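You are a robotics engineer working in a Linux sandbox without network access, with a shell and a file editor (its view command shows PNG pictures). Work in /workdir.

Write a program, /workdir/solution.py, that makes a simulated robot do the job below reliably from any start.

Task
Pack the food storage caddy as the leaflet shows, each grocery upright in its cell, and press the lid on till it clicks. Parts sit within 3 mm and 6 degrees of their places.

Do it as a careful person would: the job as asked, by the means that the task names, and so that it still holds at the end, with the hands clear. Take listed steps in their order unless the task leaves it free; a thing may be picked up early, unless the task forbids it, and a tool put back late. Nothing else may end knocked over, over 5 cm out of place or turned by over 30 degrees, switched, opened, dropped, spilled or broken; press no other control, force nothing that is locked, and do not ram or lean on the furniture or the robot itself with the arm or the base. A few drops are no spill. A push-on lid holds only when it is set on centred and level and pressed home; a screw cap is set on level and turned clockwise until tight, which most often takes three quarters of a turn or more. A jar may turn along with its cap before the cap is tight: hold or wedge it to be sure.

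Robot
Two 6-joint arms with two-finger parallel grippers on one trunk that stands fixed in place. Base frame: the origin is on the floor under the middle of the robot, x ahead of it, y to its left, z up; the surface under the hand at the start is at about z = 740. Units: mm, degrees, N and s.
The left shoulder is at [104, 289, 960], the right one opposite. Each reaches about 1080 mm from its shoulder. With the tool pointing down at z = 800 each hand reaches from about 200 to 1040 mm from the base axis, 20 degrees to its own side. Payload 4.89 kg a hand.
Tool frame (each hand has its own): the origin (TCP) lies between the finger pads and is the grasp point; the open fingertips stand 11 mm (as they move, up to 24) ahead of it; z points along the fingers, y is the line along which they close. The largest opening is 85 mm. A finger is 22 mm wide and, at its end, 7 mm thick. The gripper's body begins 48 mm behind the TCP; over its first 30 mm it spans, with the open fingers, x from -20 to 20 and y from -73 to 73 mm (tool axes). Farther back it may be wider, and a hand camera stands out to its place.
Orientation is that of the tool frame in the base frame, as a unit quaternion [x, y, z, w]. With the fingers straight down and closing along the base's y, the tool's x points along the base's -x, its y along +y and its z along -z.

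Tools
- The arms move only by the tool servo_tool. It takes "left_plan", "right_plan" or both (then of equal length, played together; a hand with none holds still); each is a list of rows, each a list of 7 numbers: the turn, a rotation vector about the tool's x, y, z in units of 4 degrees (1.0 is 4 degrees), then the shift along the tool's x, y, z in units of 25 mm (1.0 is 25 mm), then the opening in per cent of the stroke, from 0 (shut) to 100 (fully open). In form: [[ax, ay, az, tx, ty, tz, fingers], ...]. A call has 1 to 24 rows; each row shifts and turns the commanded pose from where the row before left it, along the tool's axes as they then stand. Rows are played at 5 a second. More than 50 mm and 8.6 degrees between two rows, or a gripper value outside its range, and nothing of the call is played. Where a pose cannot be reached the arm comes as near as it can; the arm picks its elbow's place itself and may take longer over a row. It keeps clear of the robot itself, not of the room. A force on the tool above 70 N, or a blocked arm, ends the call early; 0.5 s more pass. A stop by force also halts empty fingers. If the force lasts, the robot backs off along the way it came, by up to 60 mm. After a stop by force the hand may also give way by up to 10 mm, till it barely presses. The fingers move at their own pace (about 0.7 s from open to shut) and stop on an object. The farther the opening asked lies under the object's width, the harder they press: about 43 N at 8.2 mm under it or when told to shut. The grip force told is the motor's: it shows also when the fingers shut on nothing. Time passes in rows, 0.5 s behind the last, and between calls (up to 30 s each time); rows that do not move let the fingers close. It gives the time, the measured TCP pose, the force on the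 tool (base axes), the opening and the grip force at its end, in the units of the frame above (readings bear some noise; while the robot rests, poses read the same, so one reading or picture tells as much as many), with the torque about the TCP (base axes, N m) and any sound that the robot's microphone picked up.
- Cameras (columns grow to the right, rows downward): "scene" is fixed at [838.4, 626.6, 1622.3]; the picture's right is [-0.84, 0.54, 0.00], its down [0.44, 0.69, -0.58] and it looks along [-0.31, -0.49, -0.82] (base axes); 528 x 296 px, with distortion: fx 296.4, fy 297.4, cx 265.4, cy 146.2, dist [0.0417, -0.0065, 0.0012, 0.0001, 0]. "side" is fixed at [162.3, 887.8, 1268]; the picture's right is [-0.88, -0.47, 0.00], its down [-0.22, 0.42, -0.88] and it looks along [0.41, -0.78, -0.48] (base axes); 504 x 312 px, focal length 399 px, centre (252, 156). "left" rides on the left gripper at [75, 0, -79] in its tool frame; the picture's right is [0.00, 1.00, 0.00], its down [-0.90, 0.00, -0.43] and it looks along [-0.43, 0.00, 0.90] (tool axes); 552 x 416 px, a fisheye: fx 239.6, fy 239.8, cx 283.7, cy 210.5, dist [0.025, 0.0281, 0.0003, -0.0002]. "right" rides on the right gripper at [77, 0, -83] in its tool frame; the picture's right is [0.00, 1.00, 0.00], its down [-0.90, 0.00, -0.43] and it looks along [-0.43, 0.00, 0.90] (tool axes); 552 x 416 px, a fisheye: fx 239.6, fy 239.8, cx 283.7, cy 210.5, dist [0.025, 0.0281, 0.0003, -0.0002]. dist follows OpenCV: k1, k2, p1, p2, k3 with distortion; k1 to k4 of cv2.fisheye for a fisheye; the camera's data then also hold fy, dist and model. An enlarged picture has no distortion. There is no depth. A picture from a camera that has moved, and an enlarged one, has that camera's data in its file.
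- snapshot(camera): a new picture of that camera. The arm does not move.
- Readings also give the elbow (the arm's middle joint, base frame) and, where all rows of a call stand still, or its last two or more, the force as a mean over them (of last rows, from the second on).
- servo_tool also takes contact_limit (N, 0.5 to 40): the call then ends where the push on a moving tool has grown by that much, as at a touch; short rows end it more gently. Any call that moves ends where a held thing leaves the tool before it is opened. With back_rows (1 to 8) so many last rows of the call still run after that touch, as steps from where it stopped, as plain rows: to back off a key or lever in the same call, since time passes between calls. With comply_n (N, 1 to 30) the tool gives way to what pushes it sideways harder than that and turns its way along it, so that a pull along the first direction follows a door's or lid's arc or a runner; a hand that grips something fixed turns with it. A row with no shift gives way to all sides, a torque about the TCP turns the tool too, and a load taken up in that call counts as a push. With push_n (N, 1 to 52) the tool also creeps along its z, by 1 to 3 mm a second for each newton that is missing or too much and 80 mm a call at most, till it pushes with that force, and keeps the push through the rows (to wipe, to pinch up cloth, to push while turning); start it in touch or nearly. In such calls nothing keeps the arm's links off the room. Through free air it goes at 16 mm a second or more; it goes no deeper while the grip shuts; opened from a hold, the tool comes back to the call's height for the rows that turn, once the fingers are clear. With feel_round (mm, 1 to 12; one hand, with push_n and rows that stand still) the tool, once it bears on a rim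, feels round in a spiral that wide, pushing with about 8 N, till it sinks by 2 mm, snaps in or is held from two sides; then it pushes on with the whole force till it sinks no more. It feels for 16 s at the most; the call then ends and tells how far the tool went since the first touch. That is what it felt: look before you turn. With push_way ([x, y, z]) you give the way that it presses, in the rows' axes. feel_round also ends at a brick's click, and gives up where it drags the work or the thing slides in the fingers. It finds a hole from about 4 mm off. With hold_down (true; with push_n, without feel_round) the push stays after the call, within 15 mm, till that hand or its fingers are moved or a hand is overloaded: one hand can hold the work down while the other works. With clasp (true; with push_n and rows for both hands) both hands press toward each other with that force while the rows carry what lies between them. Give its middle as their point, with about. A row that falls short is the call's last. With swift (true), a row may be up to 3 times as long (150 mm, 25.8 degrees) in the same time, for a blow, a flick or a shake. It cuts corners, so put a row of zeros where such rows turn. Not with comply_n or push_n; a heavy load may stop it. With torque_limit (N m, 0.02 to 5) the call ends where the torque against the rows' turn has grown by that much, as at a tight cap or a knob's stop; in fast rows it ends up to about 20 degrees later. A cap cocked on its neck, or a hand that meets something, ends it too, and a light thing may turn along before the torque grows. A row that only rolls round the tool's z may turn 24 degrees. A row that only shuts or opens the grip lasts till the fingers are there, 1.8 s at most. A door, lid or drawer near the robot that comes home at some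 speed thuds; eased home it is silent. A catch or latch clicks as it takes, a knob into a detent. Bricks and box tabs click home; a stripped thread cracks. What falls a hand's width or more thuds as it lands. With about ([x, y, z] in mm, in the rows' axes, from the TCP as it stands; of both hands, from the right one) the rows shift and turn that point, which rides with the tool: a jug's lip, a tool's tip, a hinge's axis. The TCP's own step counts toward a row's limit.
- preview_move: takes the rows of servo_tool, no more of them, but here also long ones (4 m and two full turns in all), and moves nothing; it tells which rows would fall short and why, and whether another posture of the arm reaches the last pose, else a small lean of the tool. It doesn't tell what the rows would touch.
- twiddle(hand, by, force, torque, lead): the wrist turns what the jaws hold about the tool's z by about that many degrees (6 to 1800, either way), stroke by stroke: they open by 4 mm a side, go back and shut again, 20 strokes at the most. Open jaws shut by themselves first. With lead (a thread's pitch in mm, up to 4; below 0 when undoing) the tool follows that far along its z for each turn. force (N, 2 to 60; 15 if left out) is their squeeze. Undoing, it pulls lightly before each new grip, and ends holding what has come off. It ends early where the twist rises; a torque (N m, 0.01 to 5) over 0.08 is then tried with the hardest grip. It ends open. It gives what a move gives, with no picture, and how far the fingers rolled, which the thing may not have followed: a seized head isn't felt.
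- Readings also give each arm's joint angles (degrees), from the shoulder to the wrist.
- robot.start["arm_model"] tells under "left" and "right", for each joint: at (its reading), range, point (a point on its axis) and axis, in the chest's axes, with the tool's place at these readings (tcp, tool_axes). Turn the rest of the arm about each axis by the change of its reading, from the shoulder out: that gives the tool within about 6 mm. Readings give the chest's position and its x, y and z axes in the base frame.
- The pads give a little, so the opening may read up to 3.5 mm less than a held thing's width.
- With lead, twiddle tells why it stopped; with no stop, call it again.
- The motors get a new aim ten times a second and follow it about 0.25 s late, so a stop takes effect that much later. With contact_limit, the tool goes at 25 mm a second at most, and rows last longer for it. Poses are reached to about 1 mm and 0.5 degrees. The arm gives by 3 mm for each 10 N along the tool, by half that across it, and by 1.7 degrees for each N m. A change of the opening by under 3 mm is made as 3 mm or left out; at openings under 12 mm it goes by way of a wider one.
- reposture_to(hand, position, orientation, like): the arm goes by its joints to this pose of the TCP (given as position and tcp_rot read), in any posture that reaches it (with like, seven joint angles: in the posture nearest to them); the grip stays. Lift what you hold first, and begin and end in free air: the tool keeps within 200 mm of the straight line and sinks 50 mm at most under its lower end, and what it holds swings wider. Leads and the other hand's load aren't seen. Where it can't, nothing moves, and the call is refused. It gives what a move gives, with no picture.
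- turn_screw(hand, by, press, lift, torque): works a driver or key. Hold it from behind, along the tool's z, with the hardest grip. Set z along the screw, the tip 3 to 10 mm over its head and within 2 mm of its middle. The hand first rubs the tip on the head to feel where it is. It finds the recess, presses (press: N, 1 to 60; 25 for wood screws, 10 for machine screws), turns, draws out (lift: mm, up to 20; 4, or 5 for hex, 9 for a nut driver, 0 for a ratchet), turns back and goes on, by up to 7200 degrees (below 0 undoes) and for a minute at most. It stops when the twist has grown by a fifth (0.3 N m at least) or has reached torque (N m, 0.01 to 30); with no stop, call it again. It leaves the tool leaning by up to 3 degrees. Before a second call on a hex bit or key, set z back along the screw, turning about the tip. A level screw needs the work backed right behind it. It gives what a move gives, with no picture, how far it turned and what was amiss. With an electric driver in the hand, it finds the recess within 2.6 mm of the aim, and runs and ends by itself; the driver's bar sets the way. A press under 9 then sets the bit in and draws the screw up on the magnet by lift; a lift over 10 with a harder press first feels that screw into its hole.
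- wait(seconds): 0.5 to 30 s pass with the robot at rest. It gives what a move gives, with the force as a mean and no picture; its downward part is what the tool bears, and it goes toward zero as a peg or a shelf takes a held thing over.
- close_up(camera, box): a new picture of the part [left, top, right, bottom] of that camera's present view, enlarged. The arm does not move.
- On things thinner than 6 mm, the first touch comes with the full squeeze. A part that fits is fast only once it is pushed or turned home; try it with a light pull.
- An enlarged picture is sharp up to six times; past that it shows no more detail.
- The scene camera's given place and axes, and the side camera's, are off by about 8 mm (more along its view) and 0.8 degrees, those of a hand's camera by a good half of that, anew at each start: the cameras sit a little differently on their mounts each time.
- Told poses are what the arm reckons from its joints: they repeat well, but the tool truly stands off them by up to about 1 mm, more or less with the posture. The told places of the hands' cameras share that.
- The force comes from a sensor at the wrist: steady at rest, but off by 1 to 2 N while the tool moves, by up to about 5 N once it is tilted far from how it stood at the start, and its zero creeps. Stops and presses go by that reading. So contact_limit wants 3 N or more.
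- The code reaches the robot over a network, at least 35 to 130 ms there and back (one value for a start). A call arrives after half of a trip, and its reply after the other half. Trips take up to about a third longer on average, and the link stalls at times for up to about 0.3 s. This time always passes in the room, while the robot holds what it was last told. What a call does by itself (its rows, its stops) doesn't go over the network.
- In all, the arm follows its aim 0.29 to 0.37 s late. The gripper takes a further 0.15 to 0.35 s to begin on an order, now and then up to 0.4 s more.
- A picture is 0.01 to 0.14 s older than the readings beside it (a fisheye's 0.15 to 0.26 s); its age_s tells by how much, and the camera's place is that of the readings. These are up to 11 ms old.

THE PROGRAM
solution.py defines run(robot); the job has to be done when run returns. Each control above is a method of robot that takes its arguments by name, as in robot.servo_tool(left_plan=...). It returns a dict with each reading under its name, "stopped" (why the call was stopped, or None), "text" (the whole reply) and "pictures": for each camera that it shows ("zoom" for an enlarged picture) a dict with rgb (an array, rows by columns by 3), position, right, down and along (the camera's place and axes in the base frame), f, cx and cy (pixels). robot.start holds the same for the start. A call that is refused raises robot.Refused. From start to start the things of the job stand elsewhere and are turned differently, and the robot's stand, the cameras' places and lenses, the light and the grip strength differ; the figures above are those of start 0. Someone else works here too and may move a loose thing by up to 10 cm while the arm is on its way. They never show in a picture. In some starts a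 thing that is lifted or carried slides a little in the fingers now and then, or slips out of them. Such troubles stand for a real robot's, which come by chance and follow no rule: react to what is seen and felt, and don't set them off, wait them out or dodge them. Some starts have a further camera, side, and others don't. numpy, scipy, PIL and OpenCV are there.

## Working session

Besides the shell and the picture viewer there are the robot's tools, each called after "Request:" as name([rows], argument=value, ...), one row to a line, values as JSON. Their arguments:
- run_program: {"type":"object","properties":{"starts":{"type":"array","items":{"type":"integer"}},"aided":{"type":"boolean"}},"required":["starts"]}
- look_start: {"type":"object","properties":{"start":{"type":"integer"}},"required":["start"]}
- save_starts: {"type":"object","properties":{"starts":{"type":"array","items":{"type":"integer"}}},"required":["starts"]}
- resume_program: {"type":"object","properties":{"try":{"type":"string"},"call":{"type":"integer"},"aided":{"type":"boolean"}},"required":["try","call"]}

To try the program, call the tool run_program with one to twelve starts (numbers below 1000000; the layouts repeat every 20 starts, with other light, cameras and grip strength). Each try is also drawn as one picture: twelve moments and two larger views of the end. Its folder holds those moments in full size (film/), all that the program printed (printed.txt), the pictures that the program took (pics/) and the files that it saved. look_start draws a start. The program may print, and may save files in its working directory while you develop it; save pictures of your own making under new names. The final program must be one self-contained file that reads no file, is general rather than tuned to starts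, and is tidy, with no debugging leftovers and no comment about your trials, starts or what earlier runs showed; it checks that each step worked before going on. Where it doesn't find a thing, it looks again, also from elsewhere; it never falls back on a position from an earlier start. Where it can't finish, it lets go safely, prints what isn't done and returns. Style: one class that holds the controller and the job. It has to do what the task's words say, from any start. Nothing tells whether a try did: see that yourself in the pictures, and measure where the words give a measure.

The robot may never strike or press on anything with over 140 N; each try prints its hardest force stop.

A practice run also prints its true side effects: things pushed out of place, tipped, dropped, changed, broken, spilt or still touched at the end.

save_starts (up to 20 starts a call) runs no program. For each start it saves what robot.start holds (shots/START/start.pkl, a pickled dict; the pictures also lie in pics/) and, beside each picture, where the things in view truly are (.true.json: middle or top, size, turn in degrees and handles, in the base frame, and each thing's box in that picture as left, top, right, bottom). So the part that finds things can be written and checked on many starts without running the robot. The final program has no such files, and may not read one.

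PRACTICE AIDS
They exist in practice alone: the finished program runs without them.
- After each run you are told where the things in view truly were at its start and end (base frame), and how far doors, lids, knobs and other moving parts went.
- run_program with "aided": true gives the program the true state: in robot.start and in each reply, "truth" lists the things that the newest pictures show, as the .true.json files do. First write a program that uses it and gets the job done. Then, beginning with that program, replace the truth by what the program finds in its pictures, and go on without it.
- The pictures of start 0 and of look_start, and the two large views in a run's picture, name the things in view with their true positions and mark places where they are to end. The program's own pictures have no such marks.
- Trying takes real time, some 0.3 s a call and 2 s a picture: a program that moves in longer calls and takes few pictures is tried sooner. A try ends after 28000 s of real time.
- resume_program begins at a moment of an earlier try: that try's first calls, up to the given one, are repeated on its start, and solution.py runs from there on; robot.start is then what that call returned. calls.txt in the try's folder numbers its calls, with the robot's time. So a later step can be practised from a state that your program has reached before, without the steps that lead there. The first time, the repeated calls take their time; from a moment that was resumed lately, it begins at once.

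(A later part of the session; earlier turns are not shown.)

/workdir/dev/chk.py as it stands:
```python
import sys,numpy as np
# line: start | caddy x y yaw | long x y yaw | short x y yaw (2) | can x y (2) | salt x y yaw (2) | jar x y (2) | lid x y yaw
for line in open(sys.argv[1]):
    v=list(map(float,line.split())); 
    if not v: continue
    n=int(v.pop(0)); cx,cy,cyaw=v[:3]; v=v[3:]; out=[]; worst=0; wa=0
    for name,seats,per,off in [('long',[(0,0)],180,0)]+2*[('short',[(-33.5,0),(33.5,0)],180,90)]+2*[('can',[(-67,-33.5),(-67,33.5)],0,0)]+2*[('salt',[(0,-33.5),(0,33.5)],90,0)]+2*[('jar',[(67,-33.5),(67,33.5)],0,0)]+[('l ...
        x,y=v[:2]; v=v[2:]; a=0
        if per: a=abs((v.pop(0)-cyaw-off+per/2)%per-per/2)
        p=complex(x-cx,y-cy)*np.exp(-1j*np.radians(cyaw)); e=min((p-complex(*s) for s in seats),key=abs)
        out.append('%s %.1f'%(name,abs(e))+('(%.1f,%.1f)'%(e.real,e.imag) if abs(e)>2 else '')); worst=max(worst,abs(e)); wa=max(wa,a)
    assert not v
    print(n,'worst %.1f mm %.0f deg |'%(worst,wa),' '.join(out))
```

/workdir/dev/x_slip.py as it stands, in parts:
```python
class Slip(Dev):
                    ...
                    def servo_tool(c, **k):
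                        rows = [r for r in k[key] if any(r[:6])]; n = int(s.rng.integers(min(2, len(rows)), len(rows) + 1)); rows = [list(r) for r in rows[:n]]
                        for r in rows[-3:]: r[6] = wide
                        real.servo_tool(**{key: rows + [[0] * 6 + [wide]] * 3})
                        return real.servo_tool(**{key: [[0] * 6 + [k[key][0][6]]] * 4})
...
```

View /workdir/v/pre_lid.png

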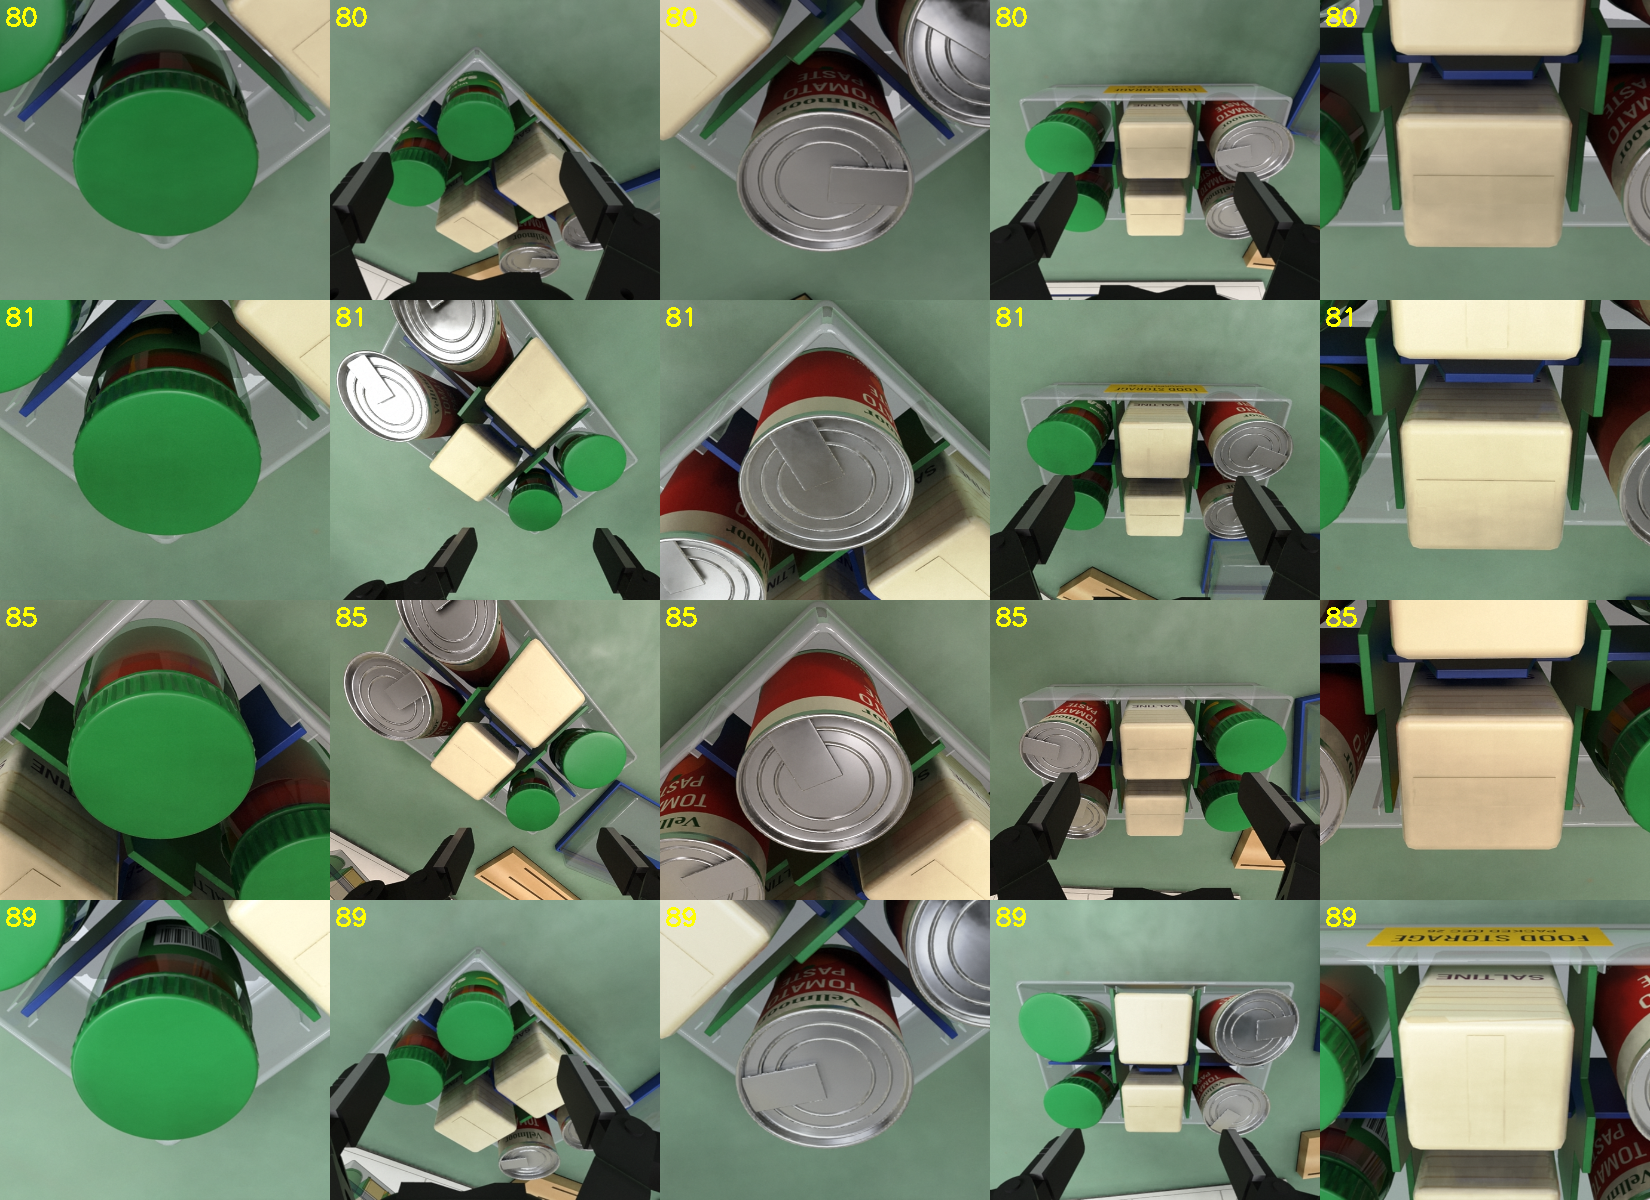

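Request:
run_program(starts=[90,91,92,93,94,95,96,97])

```text
start 90: the program ran to its end; ended at 619 s after 414 calls; force stops 0; side effects: none; picture: runs/038_start90/film.png
truly, at the start (base frame, mm): storage caddy middle [742.0, 109.0, 770.0], turned -9.0 degrees; long partition middle [899.0, 333.0, 780.0], turned -93.0 degrees; short partition middle [864.0, 335.0, 780.0], turned -93.0 degrees; short partition middle [829.0, 337.0, 780.0], turned -93.0 degrees; tomato paste can middle [607.0, -37.0, 783.0], turned -102.0 degrees; tomato paste can middle [836.0, -254.0, 783.0], turned 106.0 degrees; saltine stack middle [499.0, -132.0, 783.0], turned -43.0 degrees; saltine stack middle [645.0, -227.0, 783.0], turned -78.0 degrees; salsa jar middle [814.0, -27.0, 780.0], turned -43.0 degrees; salsa jar middle [741.0, -149.0, 780.0], turned 157.0 degrees; caddy lid middle [595.0, 348.0, 777.0], turned 62.0 degrees; price ticket middle [632.0, 547.0, 770.0], turned -90.0 degrees; medium sauce bottle middle [705.0, 543.0, 799.0], turned -115.0 degrees; sardine tin middle [662.0, -335.0, 750.0], turned -2.0 degrees; hot sauce bottle middle [787.0, 543.0, 799.0], turned -105.0 degrees; price ticket middle [632.0, 625.0, 770.0], turned -90.0 degrees
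truly, at the end (base frame, mm): storage caddy middle [742.0, 109.0, 770.0], turned -9.0 degrees; long partition middle [741.0, 110.0, 779.0], turned 171.0 degrees; short partition middle [775.0, 104.0, 779.0], turned -99.0 degrees; short partition middle [708.0, 115.0, 779.0], turned -99.0 degrees; tomato paste can middle [671.0, 87.0, 787.0], turned -65.0 degrees; tomato paste can middle [681.0, 152.0, 787.0], turned 52.0 degrees; saltine stack middle [737.0, 76.0, 787.0], turned 81.0 degrees; saltine stack middle [747.0, 142.0, 787.0], turned -9.0 degrees; salsa jar middle [813.0, 132.0, 784.0], turned 53.0 degrees; salsa jar middle [802.0, 65.0, 784.0], turned 100.0 degrees; caddy lid middle [742.0, 109.0, 828.0], turned -9.0 degrees; yellow mailer left front ear middle [422.0, -513.0, 741.0], turned to -0.0 degrees (shut 90.0, open 0.0); yellow mailer left outer wall middle [514.0, -505.0, 741.0], turned to 0.0 degrees (shut 90.0, open 0.0); yellow mailer front wall middle [421.0, -640.0, 741.0], turned to 0.0 degrees (shut 90.0, open 0.0); price ticket middle [632.0, 547.0, 770.0], turned -90.0 degrees; yellow mailer middle [514.0, -640.0, 741.0], turned -90.0 degrees
truly, parts that move: yellow mailer left front ear turns from 90 (shut) to 0 (open) degrees: -0 at the start, -0 to -0 on the way, -0 at the end; yellow mailer front wall turns from 90 (shut) to 0 (open) degrees: 0 at the start, 0 to 0 on the way, 0 at the end; yellow mailer left outer wall turns from 90 (shut) to 0 (open) degrees: 0 at the start, 0 to 0 on the way, 0 at the end; yellow mailer left wall top turns from 90 (shut) to 0 (open) degrees: 0 at the start, 0 to 0 on the way, 0 at the end; yellow mailer left inner wall turns from 90 (shut) to 0 (open) degrees: 0 at the start, 0 to 0 on the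 way, 0 at the end; yellow mailer left back ear turns from 90 (shut) to 0 (open) degrees: 0 at the start, 0 to 0 on the way, 0 at the end; yellow mailer left lid wing turns from 90 (shut) to 0 (open) degrees: 0 at the start, 0 to 0 on the way, 0 at the end
Setback: the jar is not where it was.
Looking for the jar.
The caddy is packed and its lid has clicked.

start 91: the program ran to its end; ended at 562 s after 373 calls; force stops 0; side effects: none; picture: runs/038_start91/film.png
truly, at the start (base frame, mm): storage caddy middle [536.0, -179.0, 770.0], turned 82.0 degrees; long partition middle [843.0, 112.0, 780.0], turned -86.0 degrees; short partition middle [808.0, 110.0, 780.0], turned -86.0 degrees; short partition middle [773.0, 108.0, 780.0], turned -86.0 degrees; tomato paste can middle [737.0, -65.0, 783.0], turned 47.0 degrees; tomato paste can middle [745.0, -315.0, 783.0], turned 14.0 degrees; saltine stack middle [743.0, -441.0, 783.0], turned 48.0 degrees; saltine stack middle [746.0, -204.0, 783.0], turned 172.0 degrees; salsa jar middle [582.0, -343.0, 780.0], turned -112.0 degrees; salsa jar middle [836.0, -453.0, 780.0], turned 7.0 degrees; caddy lid middle [529.0, 116.0, 777.0], turned -143.0 degrees; sardine tin middle [612.0, -535.0, 750.0], turned -2.0 degrees; medium sauce bottle middle [655.0, 343.0, 799.0], turned -115.0 degrees; price ticket middle [582.0, 347.0, 770.0], turned -90.0 degrees; partition block middle [807.0, 110.0, 748.0], turned -86.0 degrees; hot sauce bottle middle [737.0, 343.0, 799.0], turned -105.0 degrees
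truly, at the end (base frame, mm): storage caddy middle [537.0, -179.0, 770.0], turned 82.0 degrees; long partition middle [537.0, -180.0, 779.0], turned 82.0 degrees; short partition middle [542.0, -146.0, 779.0], turned -8.0 degrees; short partition middle [533.0, -212.0, 779.0], turned -8.0 degrees; tomato paste can middle [496.0, -240.0, 787.0], turned 84.0 degrees; tomato paste can middle [562.0, -249.0, 787.0], turned -39.0 degrees; saltine stack middle [504.0, -175.0, 787.0], turned 83.0 degrees; saltine stack middle [569.0, -183.0, 787.0], turned 173.0 degrees; salsa jar middle [512.0, -108.0, 784.0], turned -119.0 degrees; salsa jar middle [579.0, -118.0, 784.0], turned 45.0 degrees; caddy lid middle [537.0, -179.0, 828.0], turned -98.0 degrees; price ticket middle [582.0, 503.0, 770.0], turned -90.0 degrees; yellow mailer left inner wall middle [464.0, -636.0, 741.0], turned to 0.0 degrees (shut 90.0, open 0.0); hot sauce bottle middle [655.0, 507.0, 799.0], turned -45.0 degrees; yellow mailer left wall top middle [464.0, -670.0, 741.0], turned to 0.0 degrees (shut 90.0, open 0.0); price ticket middle [582.0, 425.0, 770.0], turned -90.0 degrees
truly, parts that move: yellow mailer left inner wall turns from 90 (shut) to 0 (open) degrees: 0 at the start, 0 to 0 on the way, 0 at the end; yellow mailer left wall top turns from 90 (shut) to 0 (open) degrees: 0 at the start, 0 to 0 on the way, 0 at the end; yellow mailer left outer wall turns from 90 (shut) to 0 (open) degrees: 0 at the start, 0 to 0 on the way, 0 at the end; yellow mailer left front ear turns from 90 (shut) to 0 (open) degrees: -0 at the start, -0 to -0 on the way, -0 at the end; yellow mailer left lid wing turns from 90 (shut) to 0 (open) degrees: 0 at the start, 0 to 0 on the way, 0 at the end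; yellow mailer left back ear turns from 90 (shut) to 0 (open) degrees: 0 at the start, 0 to 0 on the way, 0 at the end
The caddy is packed and its lid has clicked.

start 92: the program ran to its end; ended at 641 s after 418 calls; force stops 0; side effects: none; picture: runs/038_start92/film.png
truly, at the start (base frame, mm): storage caddy middle [740.0, 21.0, 770.0], turned -178.0 degrees; long partition middle [797.0, 220.0, 780.0], turned -100.0 degrees; short partition middle [763.0, 226.0, 780.0], turned -100.0 degrees; short partition middle [728.0, 232.0, 780.0], turned -100.0 degrees; tomato paste can middle [566.0, -217.0, 783.0], turned 74.0 degrees; tomato paste can middle [771.0, -160.0, 783.0], turned 2.0 degrees; saltine stack middle [664.0, -137.0, 783.0], turned 157.0 degrees; saltine stack middle [795.0, -305.0, 783.0], turned 13.0 degrees; salsa jar middle [561.0, 46.0, 780.0], turned 121.0 degrees; salsa jar middle [692.0, -276.0, 780.0], turned -16.0 degrees; caddy lid middle [531.0, 251.0, 777.0], turned -116.0 degrees; medium sauce bottle middle [655.0, 493.0, 799.0], turned -115.0 degrees; price ticket middle [582.0, 497.0, 770.0], turned -90.0 degrees; sardine tin middle [612.0, -385.0, 750.0], turned -2.0 degrees; hot sauce bottle middle [737.0, 493.0, 799.0], turned -105.0 degrees; mild sauce bottle middle [655.0, 575.0, 799.0], turned -55.0 degrees
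truly, at the end (base frame, mm): storage caddy middle [739.0, 21.0, 770.0], turned -177.0 degrees; long partition middle [740.0, 21.0, 779.0], turned -177.0 degrees; short partition middle [773.0, 22.0, 779.0], turned 93.0 degrees; short partition middle [706.0, 19.0, 779.0], turned 93.0 degrees; tomato paste can middle [804.0, 58.0, 787.0], turned 122.0 degrees; tomato paste can middle [807.0, -9.0, 787.0], turned -40.0 degrees; saltine stack middle [737.0, 54.0, 787.0], turned 93.0 degrees; saltine stack middle [740.0, -13.0, 787.0], turned -86.0 degrees; salsa jar middle [674.0, -17.0, 784.0], turned -176.0 degrees; salsa jar middle [670.0, 51.0, 784.0], turned -58.0 degrees; caddy lid middle [739.0, 20.0, 829.0], turned -177.0 degrees; price ticket middle [582.0, 575.0, 770.0], turned -90.0 degrees; price ticket middle [582.0, 497.0, 770.0], turned -90.0 degrees; yellow mailer left outer wall middle [464.0, -555.0, 741.0], turned to 0.0 degrees (shut 90.0, open 0.0); yellow mailer left wall top middle [464.0, -520.0, 741.0], turned to 0.0 degrees (shut 90.0, open 0.0); price ticket middle [582.0, 653.0, 770.0], turned -90.0 degrees
truly, parts that move: yellow mailer left outer wall turns from 90 (shut) to 0 (open) degrees: 0 at the start, 0 to 0 on the way, 0 at the end; yellow mailer left wall top turns from 90 (shut) to 0 (open) degrees: 0 at the start, 0 to 0 on the way, 0 at the end; yellow mailer left inner wall turns from 90 (shut) to 0 (open) degrees: 0 at the start, 0 to 0 on the way, 0 at the end; yellow mailer left front ear turns from 90 (shut) to 0 (open) degrees: -0 at the start, -0 to -0 on the way, -0 at the end; yellow mailer left back ear turns from 90 (shut) to 0 (open) degrees: 0 at the start, 0 to 0 on the way, 0 at the end; yellow mailer left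 lid wing turns from 90 (shut) to 0 (open) degrees: 0 at the start, 0 to 0 on the way, 0 at the end
Setback: the jar is not where it was.
Looking for the jar.
The caddy is packed and its lid has clicked.

start 93: the program ran to its end; ended at 628 s after 413 calls; force stops 0; side effects: none; picture: runs/038_start93/film.png
truly, at the start (base frame, mm): storage caddy middle [519.0, 12.0, 770.0], turned 174.0 degrees; long partition middle [727.0, 264.0, 780.0], turned -85.0 degrees; short partition middle [692.0, 261.0, 780.0], turned -85.0 degrees; short partition middle [657.0, 258.0, 780.0], turned -85.0 degrees; tomato paste can middle [376.0, -231.0, 783.0], turned -76.0 degrees; tomato paste can middle [563.0, -191.0, 783.0], turned -150.0 degrees; saltine stack middle [692.0, -238.0, 783.0], turned 118.0 degrees; saltine stack middle [698.0, -62.0, 783.0], turned 165.0 degrees; salsa jar middle [698.0, 23.0, 780.0], turned 147.0 degrees; salsa jar middle [454.0, -156.0, 780.0], turned 100.0 degrees; caddy lid middle [392.0, 234.0, 777.0], turned -98.0 degrees; mild sauce bottle middle [719.0, 443.0, 799.0], turned -80.0 degrees; hot sauce bottle middle [637.0, 443.0, 799.0], turned -105.0 degrees; hot sauce bottle middle [719.0, 525.0, 799.0], turned -15.0 degrees; medium sauce bottle middle [555.0, 443.0, 799.0], turned -115.0 degrees; partition block middle [690.0, 261.0, 748.0], turned -85.0 degrees
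truly, at the end (base frame, mm): storage caddy middle [519.0, 12.0, 770.0], turned 174.0 degrees; long partition middle [520.0, 13.0, 779.0], turned -6.0 degrees; short partition middle [553.0, 9.0, 779.0], turned 84.0 degrees; short partition middle [486.0, 17.0, 779.0], turned 84.0 degrees; tomato paste can middle [590.0, 39.0, 787.0], turned -37.0 degrees; tomato paste can middle [582.0, -28.0, 787.0], turned 164.0 degrees; saltine stack middle [523.0, 45.0, 787.0], turned 174.0 degrees; saltine stack middle [516.0, -22.0, 787.0], turned 174.0 degrees; salsa jar middle [449.0, -14.0, 784.0], turned -178.0 degrees; salsa jar middle [456.0, 54.0, 784.0], turned 49.0 degrees; caddy lid middle [519.0, 12.0, 828.0], turned 174.0 degrees; mild sauce bottle middle [555.0, 525.0, 799.0], turned -55.0 degrees; hot sauce bottle middle [555.0, 607.0, 799.0], turned -45.0 degrees; price ticket middle [482.0, 525.0, 770.0], turned -90.0 degrees; price ticket middle [482.0, 603.0, 770.0], turned -90.0 degrees; medium sauce bottle middle [555.0, 443.0, 799.0], turned -115.0 degrees
truly, parts that move: yellow mailer left back ear turns from 90 (shut) to 0 (open) degrees: 0 at the start, 0 to 0 on the way, 0 at the end; yellow mailer left wall top turns from 90 (shut) to 0 (open) degrees: 0 at the start, 0 to 0 on the way, 0 at the end; yellow mailer left inner wall turns from 90 (shut) to 0 (open) degrees: 0 at the start, 0 to 0 on the way, 0 at the end; yellow mailer left outer wall turns from 90 (shut) to 0 (open) degrees: 0 at the start, 0 to 0 on the way, 0 at the end; yellow mailer left lid wing turns from 90 (shut) to 0 (open) degrees: 0 at the start, 0 to 0 on the way, 0 at the end
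Setback: the can is not where it was.
Looking for the can.
The caddy is packed and its lid has clicked.

start 94: the program ran to its end; ended at 618 s after 411 calls; force stops 0; side effects: none; picture: runs/038_start94/film.png
truly, at the start (base frame, mm): storage caddy middle [551.0, -45.0, 770.0], turned -91.0 degrees; long partition middle [761.0, 96.0, 780.0], turned -86.0 degrees; short partition middle [726.0, 94.0, 780.0], turned -86.0 degrees; short partition middle [691.0, 92.0, 780.0], turned -86.0 degrees; tomato paste can middle [397.0, -19.0, 783.0], turned 3.0 degrees; tomato paste can middle [446.0, -201.0, 783.0], turned 7.0 degrees; saltine stack middle [333.0, -211.0, 783.0], turned -121.0 degrees; saltine stack middle [406.0, -109.0, 783.0], turned -44.0 degrees; salsa jar middle [687.0, -100.0, 780.0], turned 73.0 degrees; salsa jar middle [763.0, -316.0, 780.0], turned -59.0 degrees; caddy lid middle [520.0, 227.0, 777.0], turned -88.0 degrees; hot sauce bottle middle [637.0, 393.0, 799.0], turned -105.0 degrees; medium sauce bottle middle [555.0, 393.0, 799.0], turned -115.0 degrees; mild sauce bottle middle [719.0, 393.0, 799.0], turned -80.0 degrees; sardine tin middle [512.0, -485.0, 750.0], turned -2.0 degrees; partition block middle [725.0, 94.0, 748.0], turned -86.0 degrees
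truly, at the end (base frame, mm): storage caddy middle [553.0, -45.0, 770.0], turned -90.0 degrees; long partition middle [553.0, -45.0, 779.0], turned 90.0 degrees; short partition middle [553.0, -11.0, 779.0], turned 0.0 degrees; short partition middle [553.0, -78.0, 779.0], turned 0.0 degrees; tomato paste can middle [520.0, 22.0, 787.0], turned -42.0 degrees; tomato paste can middle [586.0, 23.0, 787.0], turned 40.0 degrees; saltine stack middle [586.0, -45.0, 787.0], turned -90.0 degrees; saltine stack middle [520.0, -45.0, 787.0], turned -90.0 degrees; salsa jar middle [519.0, -111.0, 784.0], turned 118.0 degrees; salsa jar middle [585.0, -111.0, 784.0], turned -105.0 degrees; caddy lid middle [553.0, -45.0, 828.0], turned 90.0 degrees; hot sauce bottle middle [555.0, 557.0, 799.0], turned -45.0 degrees; price ticket middle [482.0, 553.0, 770.0], turned -90.0 degrees; mild sauce bottle middle [555.0, 475.0, 799.0], turned -55.0 degrees; price ticket middle [482.0, 475.0, 770.0], turned -90.0 degrees; mild sauce bottle middle [637.0, 557.0, 799.0], turned -140.0 degrees
truly, parts that move: yellow mailer left inner wall turns from 90 (shut) to 0 (open) degrees: 0 at the start, 0 to 0 on the way, 0 at the end; yellow mailer left back ear turns from 90 (shut) to 0 (open) degrees: 0 at the start, 0 to 0 on the way, 0 at the end; yellow mailer left wall top turns from 90 (shut) to 0 (open) degrees: 0 at the start, 0 to 0 on the way, 0 at the end; yellow mailer left outer wall turns from 90 (shut) to 0 (open) degrees: 0 at the start, 0 to 0 on the way, 0 at the end
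Setback: the can slipped out of the fingers.
Looking for the can.
The caddy is packed and its lid has clicked.

start 95: the program ran to its end; ended at 612 s after 393 calls; force stops 0; side effects: none; picture: runs/038_start95/film.png
truly, at the start (base frame, mm): storage caddy middle [777.0, 123.0, 770.0], turned 176.0 degrees; long partition middle [910.0, 332.0, 780.0], turned -87.0 degrees; short partition middle [875.0, 330.0, 780.0], turned -87.0 degrees; short partition middle [841.0, 328.0, 780.0], turned -87.0 degrees; tomato paste can middle [721.0, -203.0, 783.0], turned 23.0 degrees; tomato paste can middle [830.0, -190.0, 783.0], turned 14.0 degrees; saltine stack middle [524.0, 70.0, 783.0], turned -43.0 degrees; saltine stack middle [588.0, -133.0, 783.0], turned -77.0 degrees; salsa jar middle [801.0, -44.0, 780.0], turned -95.0 degrees; salsa jar middle [829.0, -303.0, 780.0], turned 107.0 degrees; caddy lid middle [610.0, 315.0, 777.0], turned -165.0 degrees; price ticket middle [632.0, 497.0, 770.0], turned -90.0 degrees; medium sauce bottle middle [705.0, 493.0, 799.0], turned -115.0 degrees; price ticket middle [632.0, 575.0, 770.0], turned -90.0 degrees; sardine tin middle [662.0, -385.0, 750.0], turned -2.0 degrees; mild sauce bottle middle [705.0, 575.0, 799.0], turned -55.0 degrees
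truly, at the end (base frame, mm): storage caddy middle [778.0, 122.0, 770.0], turned 176.0 degrees; long partition middle [778.0, 122.0, 779.0], turned -4.0 degrees; short partition middle [744.0, 124.0, 779.0], turned 86.0 degrees; short partition middle [811.0, 120.0, 779.0], turned 86.0 degrees; tomato paste can middle [846.0, 150.0, 787.0], turned 83.0 degrees; tomato paste can middle [843.0, 84.0, 787.0], turned -39.0 degrees; saltine stack middle [776.0, 89.0, 787.0], turned -4.0 degrees; saltine stack middle [780.0, 154.0, 787.0], turned -3.0 degrees; salsa jar middle [713.0, 159.0, 784.0], turned -144.0 degrees; salsa jar middle [708.0, 93.0, 784.0], turned 149.0 degrees; caddy lid middle [778.0, 122.0, 828.0], turned 177.0 degrees; yellow mailer left front ear middle [422.0, -563.0, 741.0], turned to -0.0 degrees (shut 90.0, open 0.0); yellow mailer left outer wall middle [514.0, -555.0, 741.0], turned to 0.0 degrees (shut 90.0, open 0.0); yellow mailer left wall top middle [514.0, -520.0, 741.0], turned to 0.0 degrees (shut 90.0, open 0.0); yellow mailer left inner wall middle [514.0, -486.0, 741.0], turned to 0.0 degrees (shut 90.0, open 0.0); price ticket middle [632.0, 575.0, 770.0], turned -90.0 degrees
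truly, parts that move: yellow mailer left front ear turns from 90 (shut) to 0 (open) degrees: -0 at the start, -0 to -0 on the way, -0 at the end; yellow mailer left outer wall turns from 90 (shut) to 0 (open) degrees: 0 at the start, 0 to 0 on the way, 0 at the end; yellow mailer left wall top turns from 90 (shut) to 0 (open) degrees: 0 at the start, 0 to 0 on the way, 0 at the end; yellow mailer left inner wall turns from 90 (shut) to 0 (open) degrees: 0 at the start, 0 to 0 on the way, 0 at the end; yellow mailer front wall turns from 90 (shut) to 0 (open) degrees: 0 at the start, 0 to 0 on the way, 0 at the end; yellow mailer left lid wing turns from 90 (shut) to 0 (open) degrees: 0 at the start, 0 to 0 on the way, 0 at the end; yellow mailer left back ear turns from 90 (shut) to 0 (open) degrees: 0 at the start, 0 to 0 on the way, 0 at the end
Setback: the can is left for the other hand.
The caddy is packed and its lid has clicked.

start 96: the program ran to its end; ended at 548 s after 379 calls; force stops 0; side effects: none; picture: runs/038_start96/film.png
truly, at the start (base frame, mm): storage caddy middle [543.0, 1.0, 770.0], turned -82.0 degrees; long partition middle [762.0, 328.0, 780.0], turned -91.0 degrees; short partition middle [727.0, 329.0, 780.0], turned -91.0 degrees; short partition middle [692.0, 329.0, 780.0], turned -91.0 degrees; tomato paste can middle [489.0, -168.0, 783.0], turned -71.0 degrees; tomato paste can middle [627.0, -185.0, 783.0], turned 45.0 degrees; saltine stack middle [719.0, -220.0, 783.0], turned -110.0 degrees; saltine stack middle [714.0, -90.0, 783.0], turned 1.0 degrees; salsa jar middle [823.0, -223.0, 780.0], turned 167.0 degrees; salsa jar middle [377.0, -173.0, 780.0], turned 117.0 degrees; caddy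 lid middle [431.0, 290.0, 777.0], turned 149.0 degrees; partition block middle [726.0, 329.0, 748.0], turned -91.0 degrees; leaflet middle [894.0, 65.0, 873.0], turned -91.0 degrees; mild sauce bottle middle [719.0, 493.0, 799.0], turned -80.0 degrees; hot sauce bottle middle [637.0, 493.0, 799.0], turned -105.0 degrees; medium sauce bottle middle [555.0, 493.0, 799.0], turned -115.0 degrees
truly, at the end (base frame, mm): storage caddy middle [544.0, 2.0, 770.0], turned -82.0 degrees; long partition middle [544.0, 2.0, 779.0], turned 98.0 degrees; short partition middle [539.0, 35.0, 779.0], turned -172.0 degrees; short partition middle [549.0, -31.0, 779.0], turned -172.0 degrees; tomato paste can middle [567.0, 73.0, 787.0], turned -63.0 degrees; tomato paste can middle [501.0, 62.0, 787.0], turned 8.0 degrees; saltine stack middle [576.0, 6.0, 787.0], turned -81.0 degrees; saltine stack middle [510.0, -3.0, 787.0], turned 8.0 degrees; salsa jar middle [520.0, -70.0, 784.0], turned -134.0 degrees; salsa jar middle [586.0, -60.0, 784.0], turned 80.0 degrees; caddy lid middle [544.0, 2.0, 828.0], turned 98.0 degrees; mild sauce bottle middle [555.0, 575.0, 799.0], turned -55.0 degrees; price ticket middle [482.0, 575.0, 770.0], turned -90.0 degrees; medium sauce bottle middle [555.0, 493.0, 799.0], turned -115.0 degrees; price ticket middle [482.0, 497.0, 770.0], turned -90.0 degrees; hot sauce bottle middle [555.0, 657.0, 799.0], turned -45.0 degrees
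truly, parts that move: yellow mailer left back ear turns from 90 (shut) to 0 (open) degrees: 0 at the start, 0 to 0 on the way, 0 at the end; yellow mailer left outer wall turns from 90 (shut) to 0 (open) degrees: 0 at the start, 0 to 0 on the way, 0 at the end; yellow mailer left wall top turns from 90 (shut) to 0 (open) degrees: 0 at the start, 0 to 0 on the way, 0 at the end; yellow mailer left lid wing turns from 90 (shut) to 0 (open) degrees: 0 at the start, 0 to 0 on the way, 0 at the end; yellow mailer left inner wall turns from 90 (shut) to 0 (open) degrees: 0 at the start, 0 to 0 on the way, 0 at the end
The caddy is packed and its lid has clicked.

start 97: the program ran to its end; ended at 725 s after 475 calls; force stops 0; side effects: none; picture: runs/038_start97/film.png
truly, at the start (base frame, mm): storage caddy middle [608.0, -22.0, 770.0], turned -10.0 degrees; long partition middle [906.0, 247.0, 780.0], turned -89.0 degrees; short partition middle [871.0, 246.0, 780.0], turned -89.0 degrees; short partition middle [836.0, 245.0, 780.0], turned -89.0 degrees; tomato paste can middle [467.0, -216.0, 783.0], turned 40.0 degrees; tomato paste can middle [579.0, -334.0, 783.0], turned 44.0 degrees; saltine stack middle [803.0, -15.0, 783.0], turned -25.0 degrees; saltine stack middle [790.0, -204.0, 783.0], turned 21.0 degrees; salsa jar middle [673.0, -225.0, 780.0], turned 49.0 degrees; salsa jar middle [875.0, -92.0, 780.0], turned 77.0 degrees; caddy lid middle [647.0, 210.0, 777.0], turned 37.0 degrees; sardine tin middle [662.0, -435.0, 750.0], turned -2.0 degrees; price ticket middle [632.0, 447.0, 770.0], turned -90.0 degrees; medium sauce bottle middle [705.0, 443.0, 799.0], turned -115.0 degrees; hot sauce bottle middle [787.0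, 443.0, 799.0], turned -105.0 degrees; partition block middle [870.0, 246.0, 748.0], turned -89.0 degrees
truly, at the end (base frame, mm): storage caddy middle [608.0, -22.0, 770.0], turned -10.0 degrees; long partition middle [607.0, -22.0, 779.0], turned 170.0 degrees; short partition middle [641.0, -28.0, 779.0], turned -100.0 degrees; short partition middle [575.0, -16.0, 779.0], turned 80.0 degrees; tomato paste can middle [548.0, 22.0, 787.0], turned -12.0 degrees; tomato paste can middle [537.0, -43.0, 787.0], turned 79.0 degrees; saltine stack middle [613.0, 11.0, 787.0], turned 80.0 degrees; saltine stack middle [603.0, -55.0, 787.0], turned 80.0 degrees; salsa jar middle [668.0, -66.0, 784.0], turned -6.0 degrees; salsa jar middle [680.0, -2.0, 784.0], turned 103.0 degrees; caddy lid middle [608.0, -22.0, 828.0], turned -10.0 degrees; yellow mailer left front ear middle [422.0, -613.0, 741.0], turned to -0.0 degrees (shut 90.0, open 0.0); yellow mailer left wall top middle [514.0, -570.0, 741.0], turned to 0.0 degrees (shut 90.0, open 0.0); yellow mailer left inner wall middle [514.0, -536.0, 741.0], turned to 0.0 degrees (shut 90.0, open 0.0); yellow mailer left outer wall middle [514.0, -605.0, 741.0], turned to 0.0 degrees (shut 90.0, open 0.0); price ticket middle [632.0, 525.0, 770.0], turned -90.0 degrees
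truly, parts that move: yellow mailer left front ear turns from 90 (shut) to 0 (open) degrees: -0 at the start, -0 to -0 on the way, -0 at the end; yellow mailer left wall top turns from 90 (shut) to 0 (open) degrees: 0 at the start, 0 to 0 on the way, 0 at the end; yellow mailer left inner wall turns from 90 (shut) to 0 (open) degrees: 0 at the start, 0 to 0 on the way, 0 at the end; yellow mailer left outer wall turns from 90 (shut) to 0 (open) degrees: 0 at the start, 0 to 0 on the way, 0 at the end; yellow mailer left back ear turns from 90 (shut) to 0 (open) degrees: 0 at the start, 0 to 0 on the way, 0 at the end
Setback: the jar is not where it was.
Looking for the jar.
Setback: the lid slipped out of the fingers.
Looking for the lid.
The caddy is packed and its lid has clicked.
```

```bash
cd /workdir; cat > dev/end038.txt <<'E'
90  742 109 -9  741 110 171  775 104 -99 708 115 -99  671 87 681 152  737 76 81 747 142 -9  813 132 802 65  742 109 -9
91  537 -179 82  537 -180 82  542 -146 -8 533 -212 -8  496 -240 562 -249  504 -175 83 569 -183 173  512 -108 579 -118  537 -179 -98
92  739 21 -177  740 21 -177  773 22 93 706 19 93  804 58 807 -9  737 54 93 740 -13 -86  674 -17 670 51  739 20 -177
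93  519 12 174  520 13 -6  553 9 84 486 17 84  590 39 582 -28  523 45 174 516 -22 174  449 -14 456 54  519 12 174
94  553 -45 -90  553 -45 90  553 -11 0 553 -78 0  520 22 586 23  586 -45 -90 520 -45 -90  519 -111 585 -111  553 -45 90
95  778 122 176  778 122 -4  744 124 86 811 120 86  846 150 843 84  776 89 -4 780 154 -3  713 159 708 93  778 122 177
96  544 2 -82  544 2 98  539 35 -172 549 -31 -172  567 73 501 62  576 6 -81 510 -3 8  520 -70 586 -60  544 2 98
97  608 -22 -10  607 -22 170  641 -28 -100 575 -16 80  548 22 537 -43  613 11 80 603 -55 80  668 -66 680 -2  608 -22 -10
E
python dev/chk.py dev/end038.txt; cmp solution.py dev/main.py && cmp solution.py runs/038_start97/solution.py && cmp solution.py runs/037_start78/solution.py && echo same; for s in 92 96; do echo "== $s"; tail -8 runs/038_start$s/calls.txt | cut -c1-260; done; ls runs/038_start92/film
```

```text
90 worst 1.4 mm 0 deg | long 1.4 short 0.3 short 1.2 can 0.7 can 0.6 salt 0.3 salt 0.3 jar 0.6 jar 1.0 lid 0.0
91 worst 1.6 mm 1 deg | long 1.0 short 0.4 short 0.7 can 1.6 can 1.5 salt 0.7 salt 1.3 jar 1.2 jar 0.8 lid 0.0
92 worst 1.1 mm 1 deg | long 1.0 short 0.9 short 0.5 can 0.2 can 0.7 salt 0.5 salt 0.9 jar 1.1 jar 0.3 lid 1.0
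93 worst 1.7 mm 0 deg | long 1.4 short 0.8 short 1.5 can 1.1 can 0.3 salt 0.6 salt 0.8 jar 0.3 jar 1.7 lid 0.0
94 worst 1.8 mm 0 deg | long 0.0 short 0.5 short 0.5 can 0.5 can 1.1 salt 0.5 salt 0.5 jar 1.1 jar 1.8 lid 0.0
95 worst 1.5 mm 1 deg | long 0.0 short 0.7 short 0.5 can 1.4 can 0.5 salt 0.5 salt 1.5 jar 1.2 jar 0.9 lid 0.0
96 worst 1.8 mm 1 deg | long 0.0 short 0.4 short 0.4 can 0.8 can 1.8 salt 1.3 salt 0.9 jar 1.0 jar 0.6 lid 0.0
97 worst 1.4 mm 0 deg | long 1.0 short 0.2 short 0.2 can 0.6 can 0.9 salt 0.8 salt 0.8 jar 0.6 jar 1.4 lid 0.0
same
== 92
411 624.5 s servo_tool
412 626.0 s servo_tool
413 630.9 s servo_tool
414 633.7 s servo_tool
415 635.0 s servo_tool
416 636.1 s servo_tool
417 639.9 s servo_tool
418 640.8 s servo_tool
== 96
372 531.4 s servo_tool
373 533.3 s servo_tool
374 538.2 s servo_tool
375 541.1 s servo_tool
376 542.4 s servo_tool
377 543.4 s servo_tool
378 546.9 s servo_tool
379 547.8 s servo_tool
00_0s.png
01_25s.png
02_58s.png
03_99s.png
04_125s.png
05_158s.png
06_213s.png
07_267s.png
08_336s.png
09_414s.png
10_544s.png
11_641s.png
```

View /workdir/runs/038_start97/film.png

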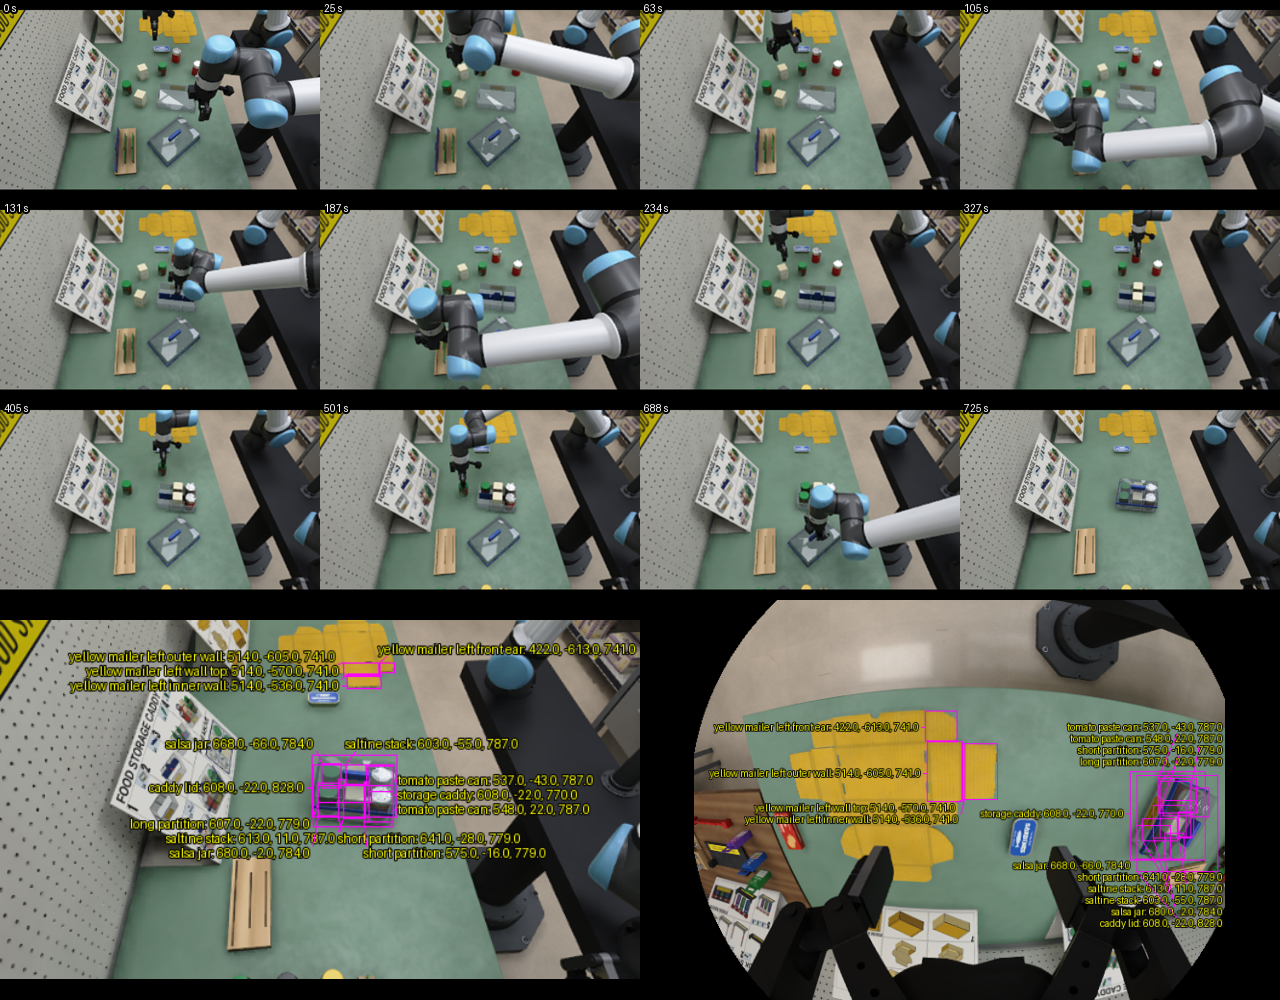

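View /workdir/runs/038_start92/film.png

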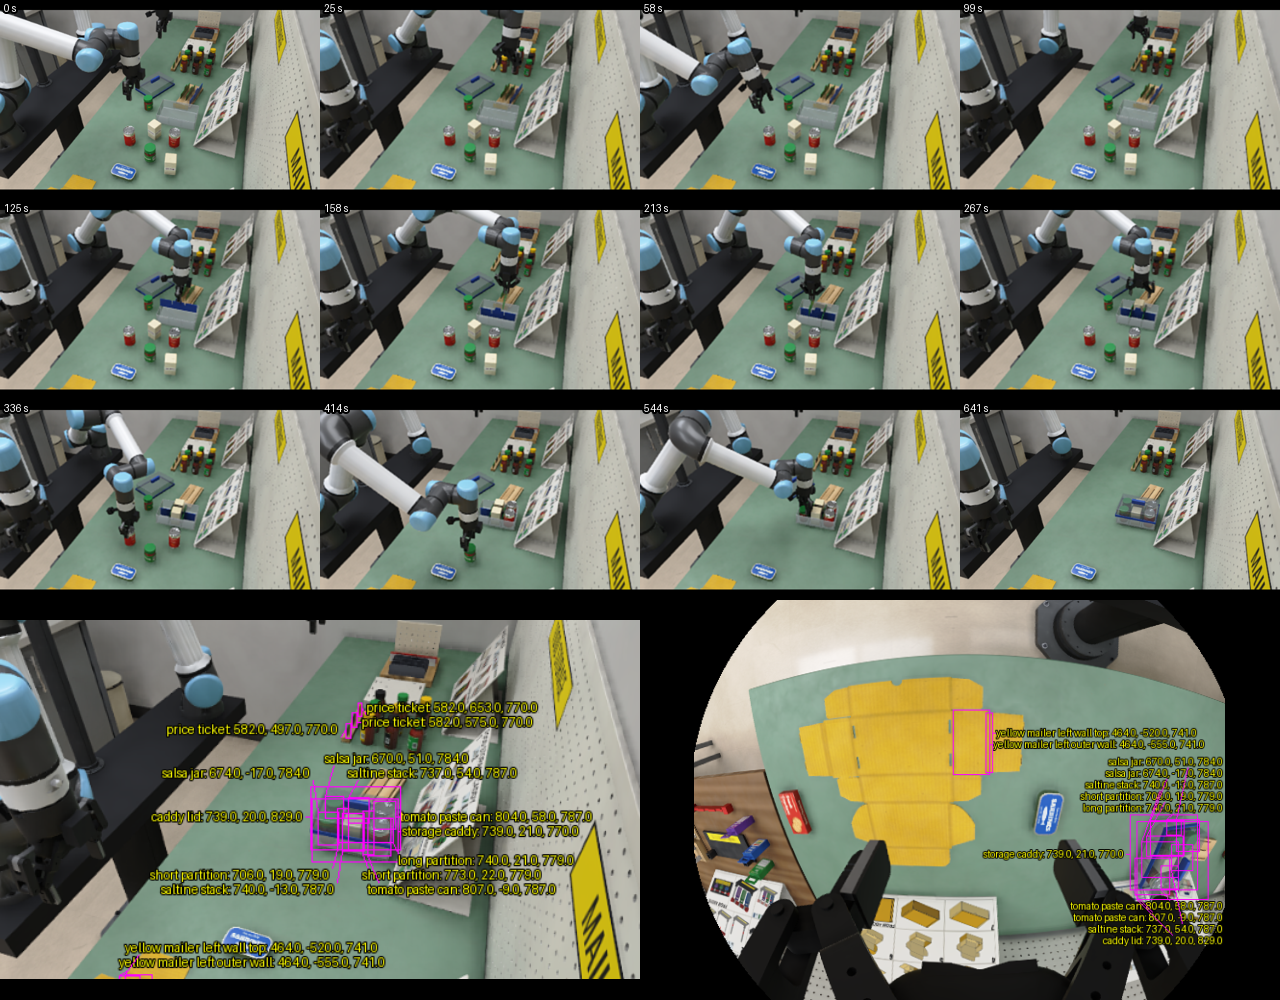

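```bash
cd /workdir; cp solution.py dev/final.py; cat > solution.py <<'E'
def run(robot):
    s = robot.start
    print('heard at the press:', s.get('heard'))
    hand = min(('left', 'right'), key=lambda h: s[h + '_gripper_width'])
    def show(tag, r):
        print(tag, hand, r[hand + '_position'], 'F', r[hand + '_ft_force'], 'w', r[hand + '_gripper_width'], r.get('heard'), r.get('stopped'))
    show('pressed', s)
    f = 100 * 4 / 85.3
    r = robot.servo_tool(**{hand + '_plan': [[0, 0, 0, 0, 0, -0.1, f]] * 12 + [[0, 0, 0, 0, 0, 0, f]] * 4})
    show('pulled', r)
    show('rest', robot.wait(seconds=2))
E
```

```text
(no output)
```

Request:
resume_program(try="038_start92", call=413)

```text
start 92: the program ran to its end; ended at 637 s after 2 calls; force stops 0; side effects: store lid is still touched; picture: runs/039_start92/film.png
truly, at the start (base frame, mm): storage caddy middle [740.0, 21.0, 770.0], turned -178.0 degrees; long partition middle [797.0, 220.0, 780.0], turned -100.0 degrees; short partition middle [763.0, 226.0, 780.0], turned -100.0 degrees; short partition middle [728.0, 232.0, 780.0], turned -100.0 degrees; tomato paste can middle [566.0, -217.0, 783.0], turned 74.0 degrees; tomato paste can middle [771.0, -160.0, 783.0], turned 2.0 degrees; saltine stack middle [664.0, -137.0, 783.0], turned 157.0 degrees; saltine stack middle [795.0, -305.0, 783.0], turned 13.0 degrees; salsa jar middle [561.0, 46.0, 780.0], turned 121.0 degrees; salsa jar middle [692.0, -276.0, 780.0], turned -16.0 degrees; caddy lid middle [531.0, 251.0, 777.0], turned -116.0 degrees; medium sauce bottle middle [655.0, 493.0, 799.0], turned -115.0 degrees; price ticket middle [582.0, 497.0, 770.0], turned -90.0 degrees; sardine tin middle [612.0, -385.0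, 750.0], turned -2.0 degrees; hot sauce bottle middle [737.0, 493.0, 799.0], turned -105.0 degrees; mild sauce bottle middle [655.0, 575.0, 799.0], turned -55.0 degrees
truly, at the end (base frame, mm): storage caddy middle [737.0, 21.0, 775.0], turned -177.0 degrees; long partition middle [738.0, 21.0, 784.0], turned -177.0 degrees; short partition middle [771.0, 22.0, 784.0], turned 93.0 degrees; short partition middle [704.0, 19.0, 784.0], turned 93.0 degrees; tomato paste can middle [802.0, 59.0, 791.0], turned 122.0 degrees; tomato paste can middle [805.0, -9.0, 792.0], turned -40.0 degrees; saltine stack middle [735.0, 55.0, 792.0], turned 93.0 degrees; saltine stack middle [738.0, -13.0, 792.0], turned -86.0 degrees; salsa jar middle [673.0, -17.0, 789.0], turned -176.0 degrees; salsa jar middle [668.0, 52.0, 789.0], turned -58.0 degrees; caddy lid middle [737.0, 21.0, 834.0], turned -177.0 degrees; leaflet middle [965.0, 61.0, 873.0], turned -92.0 degrees; partition block middle [764.0, 226.0, 748.0], turned -100.0 degrees; yellow mailer left outer wall middle [464.0, -555.0, 741.0], turned to 0.0 degrees (shut 90.0, open 0.0); yellow mailer left wall top middle [464.0, -520.0, 741.0], turned to 0.0 degrees (shut 90.0, open 0.0); yellow mailer left inner wall middle [464.0, -486.0, 741.0], turned to 0.0 degrees (shut 90.0, open 0.0)
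truly, parts that move: yellow mailer left outer wall turns from 90 (shut) to 0 (open) degrees: 0 at the start, 0 to 0 on the way, 0 at the end; yellow mailer left wall top turns from 90 (shut) to 0 (open) degrees: 0 at the start, 0 to 0 on the way, 0 at the end; yellow mailer left inner wall turns from 90 (shut) to 0 (open) degrees: 0 at the start, 0 to 0 on the way, 0 at the end; yellow mailer left front ear turns from 90 (shut) to 0 (open) degrees: -0 at the start, -0 to -0 on the way, -0 at the end; yellow mailer left back ear turns from 90 (shut) to 0 (open) degrees: 0 at the start, 0 to 0 on the way, 0 at the end; yellow mailer left lid wing turns from 90 (shut) to 0 (open) degrees: 0 at the start, 0 to 0 on the way, 0 at the end
heard at the press: snap
pressed left [739.0, 20.6, 864.8] F [-3.9, 1.2, 39.2] w 13.9 snap None
pulled left [737.7, 21.4, 869.7] F [0.0, -1.2, -13.4] w 13.9 None None
rest left [737.7, 21.4, 869.7] F [0.1, -0.8, -13.4] w 13.9 None None
```

```bash
cd /workdir; cp dev/final.py solution.py; cmp solution.py runs/038_start97/solution.py && echo restored
```

```text
restored
```

```bash
cd /workdir; cmp solution.py runs/037_start78/solution.py && cmp solution.py runs/038_start97/solution.py && python -m py_compile solution.py && echo "identical to the tested file"; grep -c "^class " solution.py; grep -nE "truth|open\(|pickle|TODO|debug" solution.py; grep -h "slipped" runs/037_*/printed.txt runs/038_*/printed.txt | sort | uniq -c; grep -l "slipped" runs/037_*/printed.txt runs/038_*/printed.txt; python - <<'E'
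import glob, cv2, numpy as np
f=sorted(glob.glob('runs/038_start94/pics/*.png'))[-16:-8]
t=[cv2.resize(cv2.imread(p),(320,290)) for p in f]
cv2.imwrite('v/pre_lid94.png',np.vstack([np.hstack(t[:4]),np.hstack(t[4:])]))
E
```

```text
identical to the tested file
1
      2 Setback: the can slipped out of the fingers.
      3 Setback: the jar slipped out of the fingers.
      1 Setback: the lid slipped out of the fingers.
      1 Setback: the long partition slipped out of the fingers.
runs/037_start80/printed.txt
runs/037_start81/printed.txt
runs/037_start85/printed.txt
runs/037_start89/printed.txt
runs/038_start94/printed.txt
runs/038_start97/printed.txt
```

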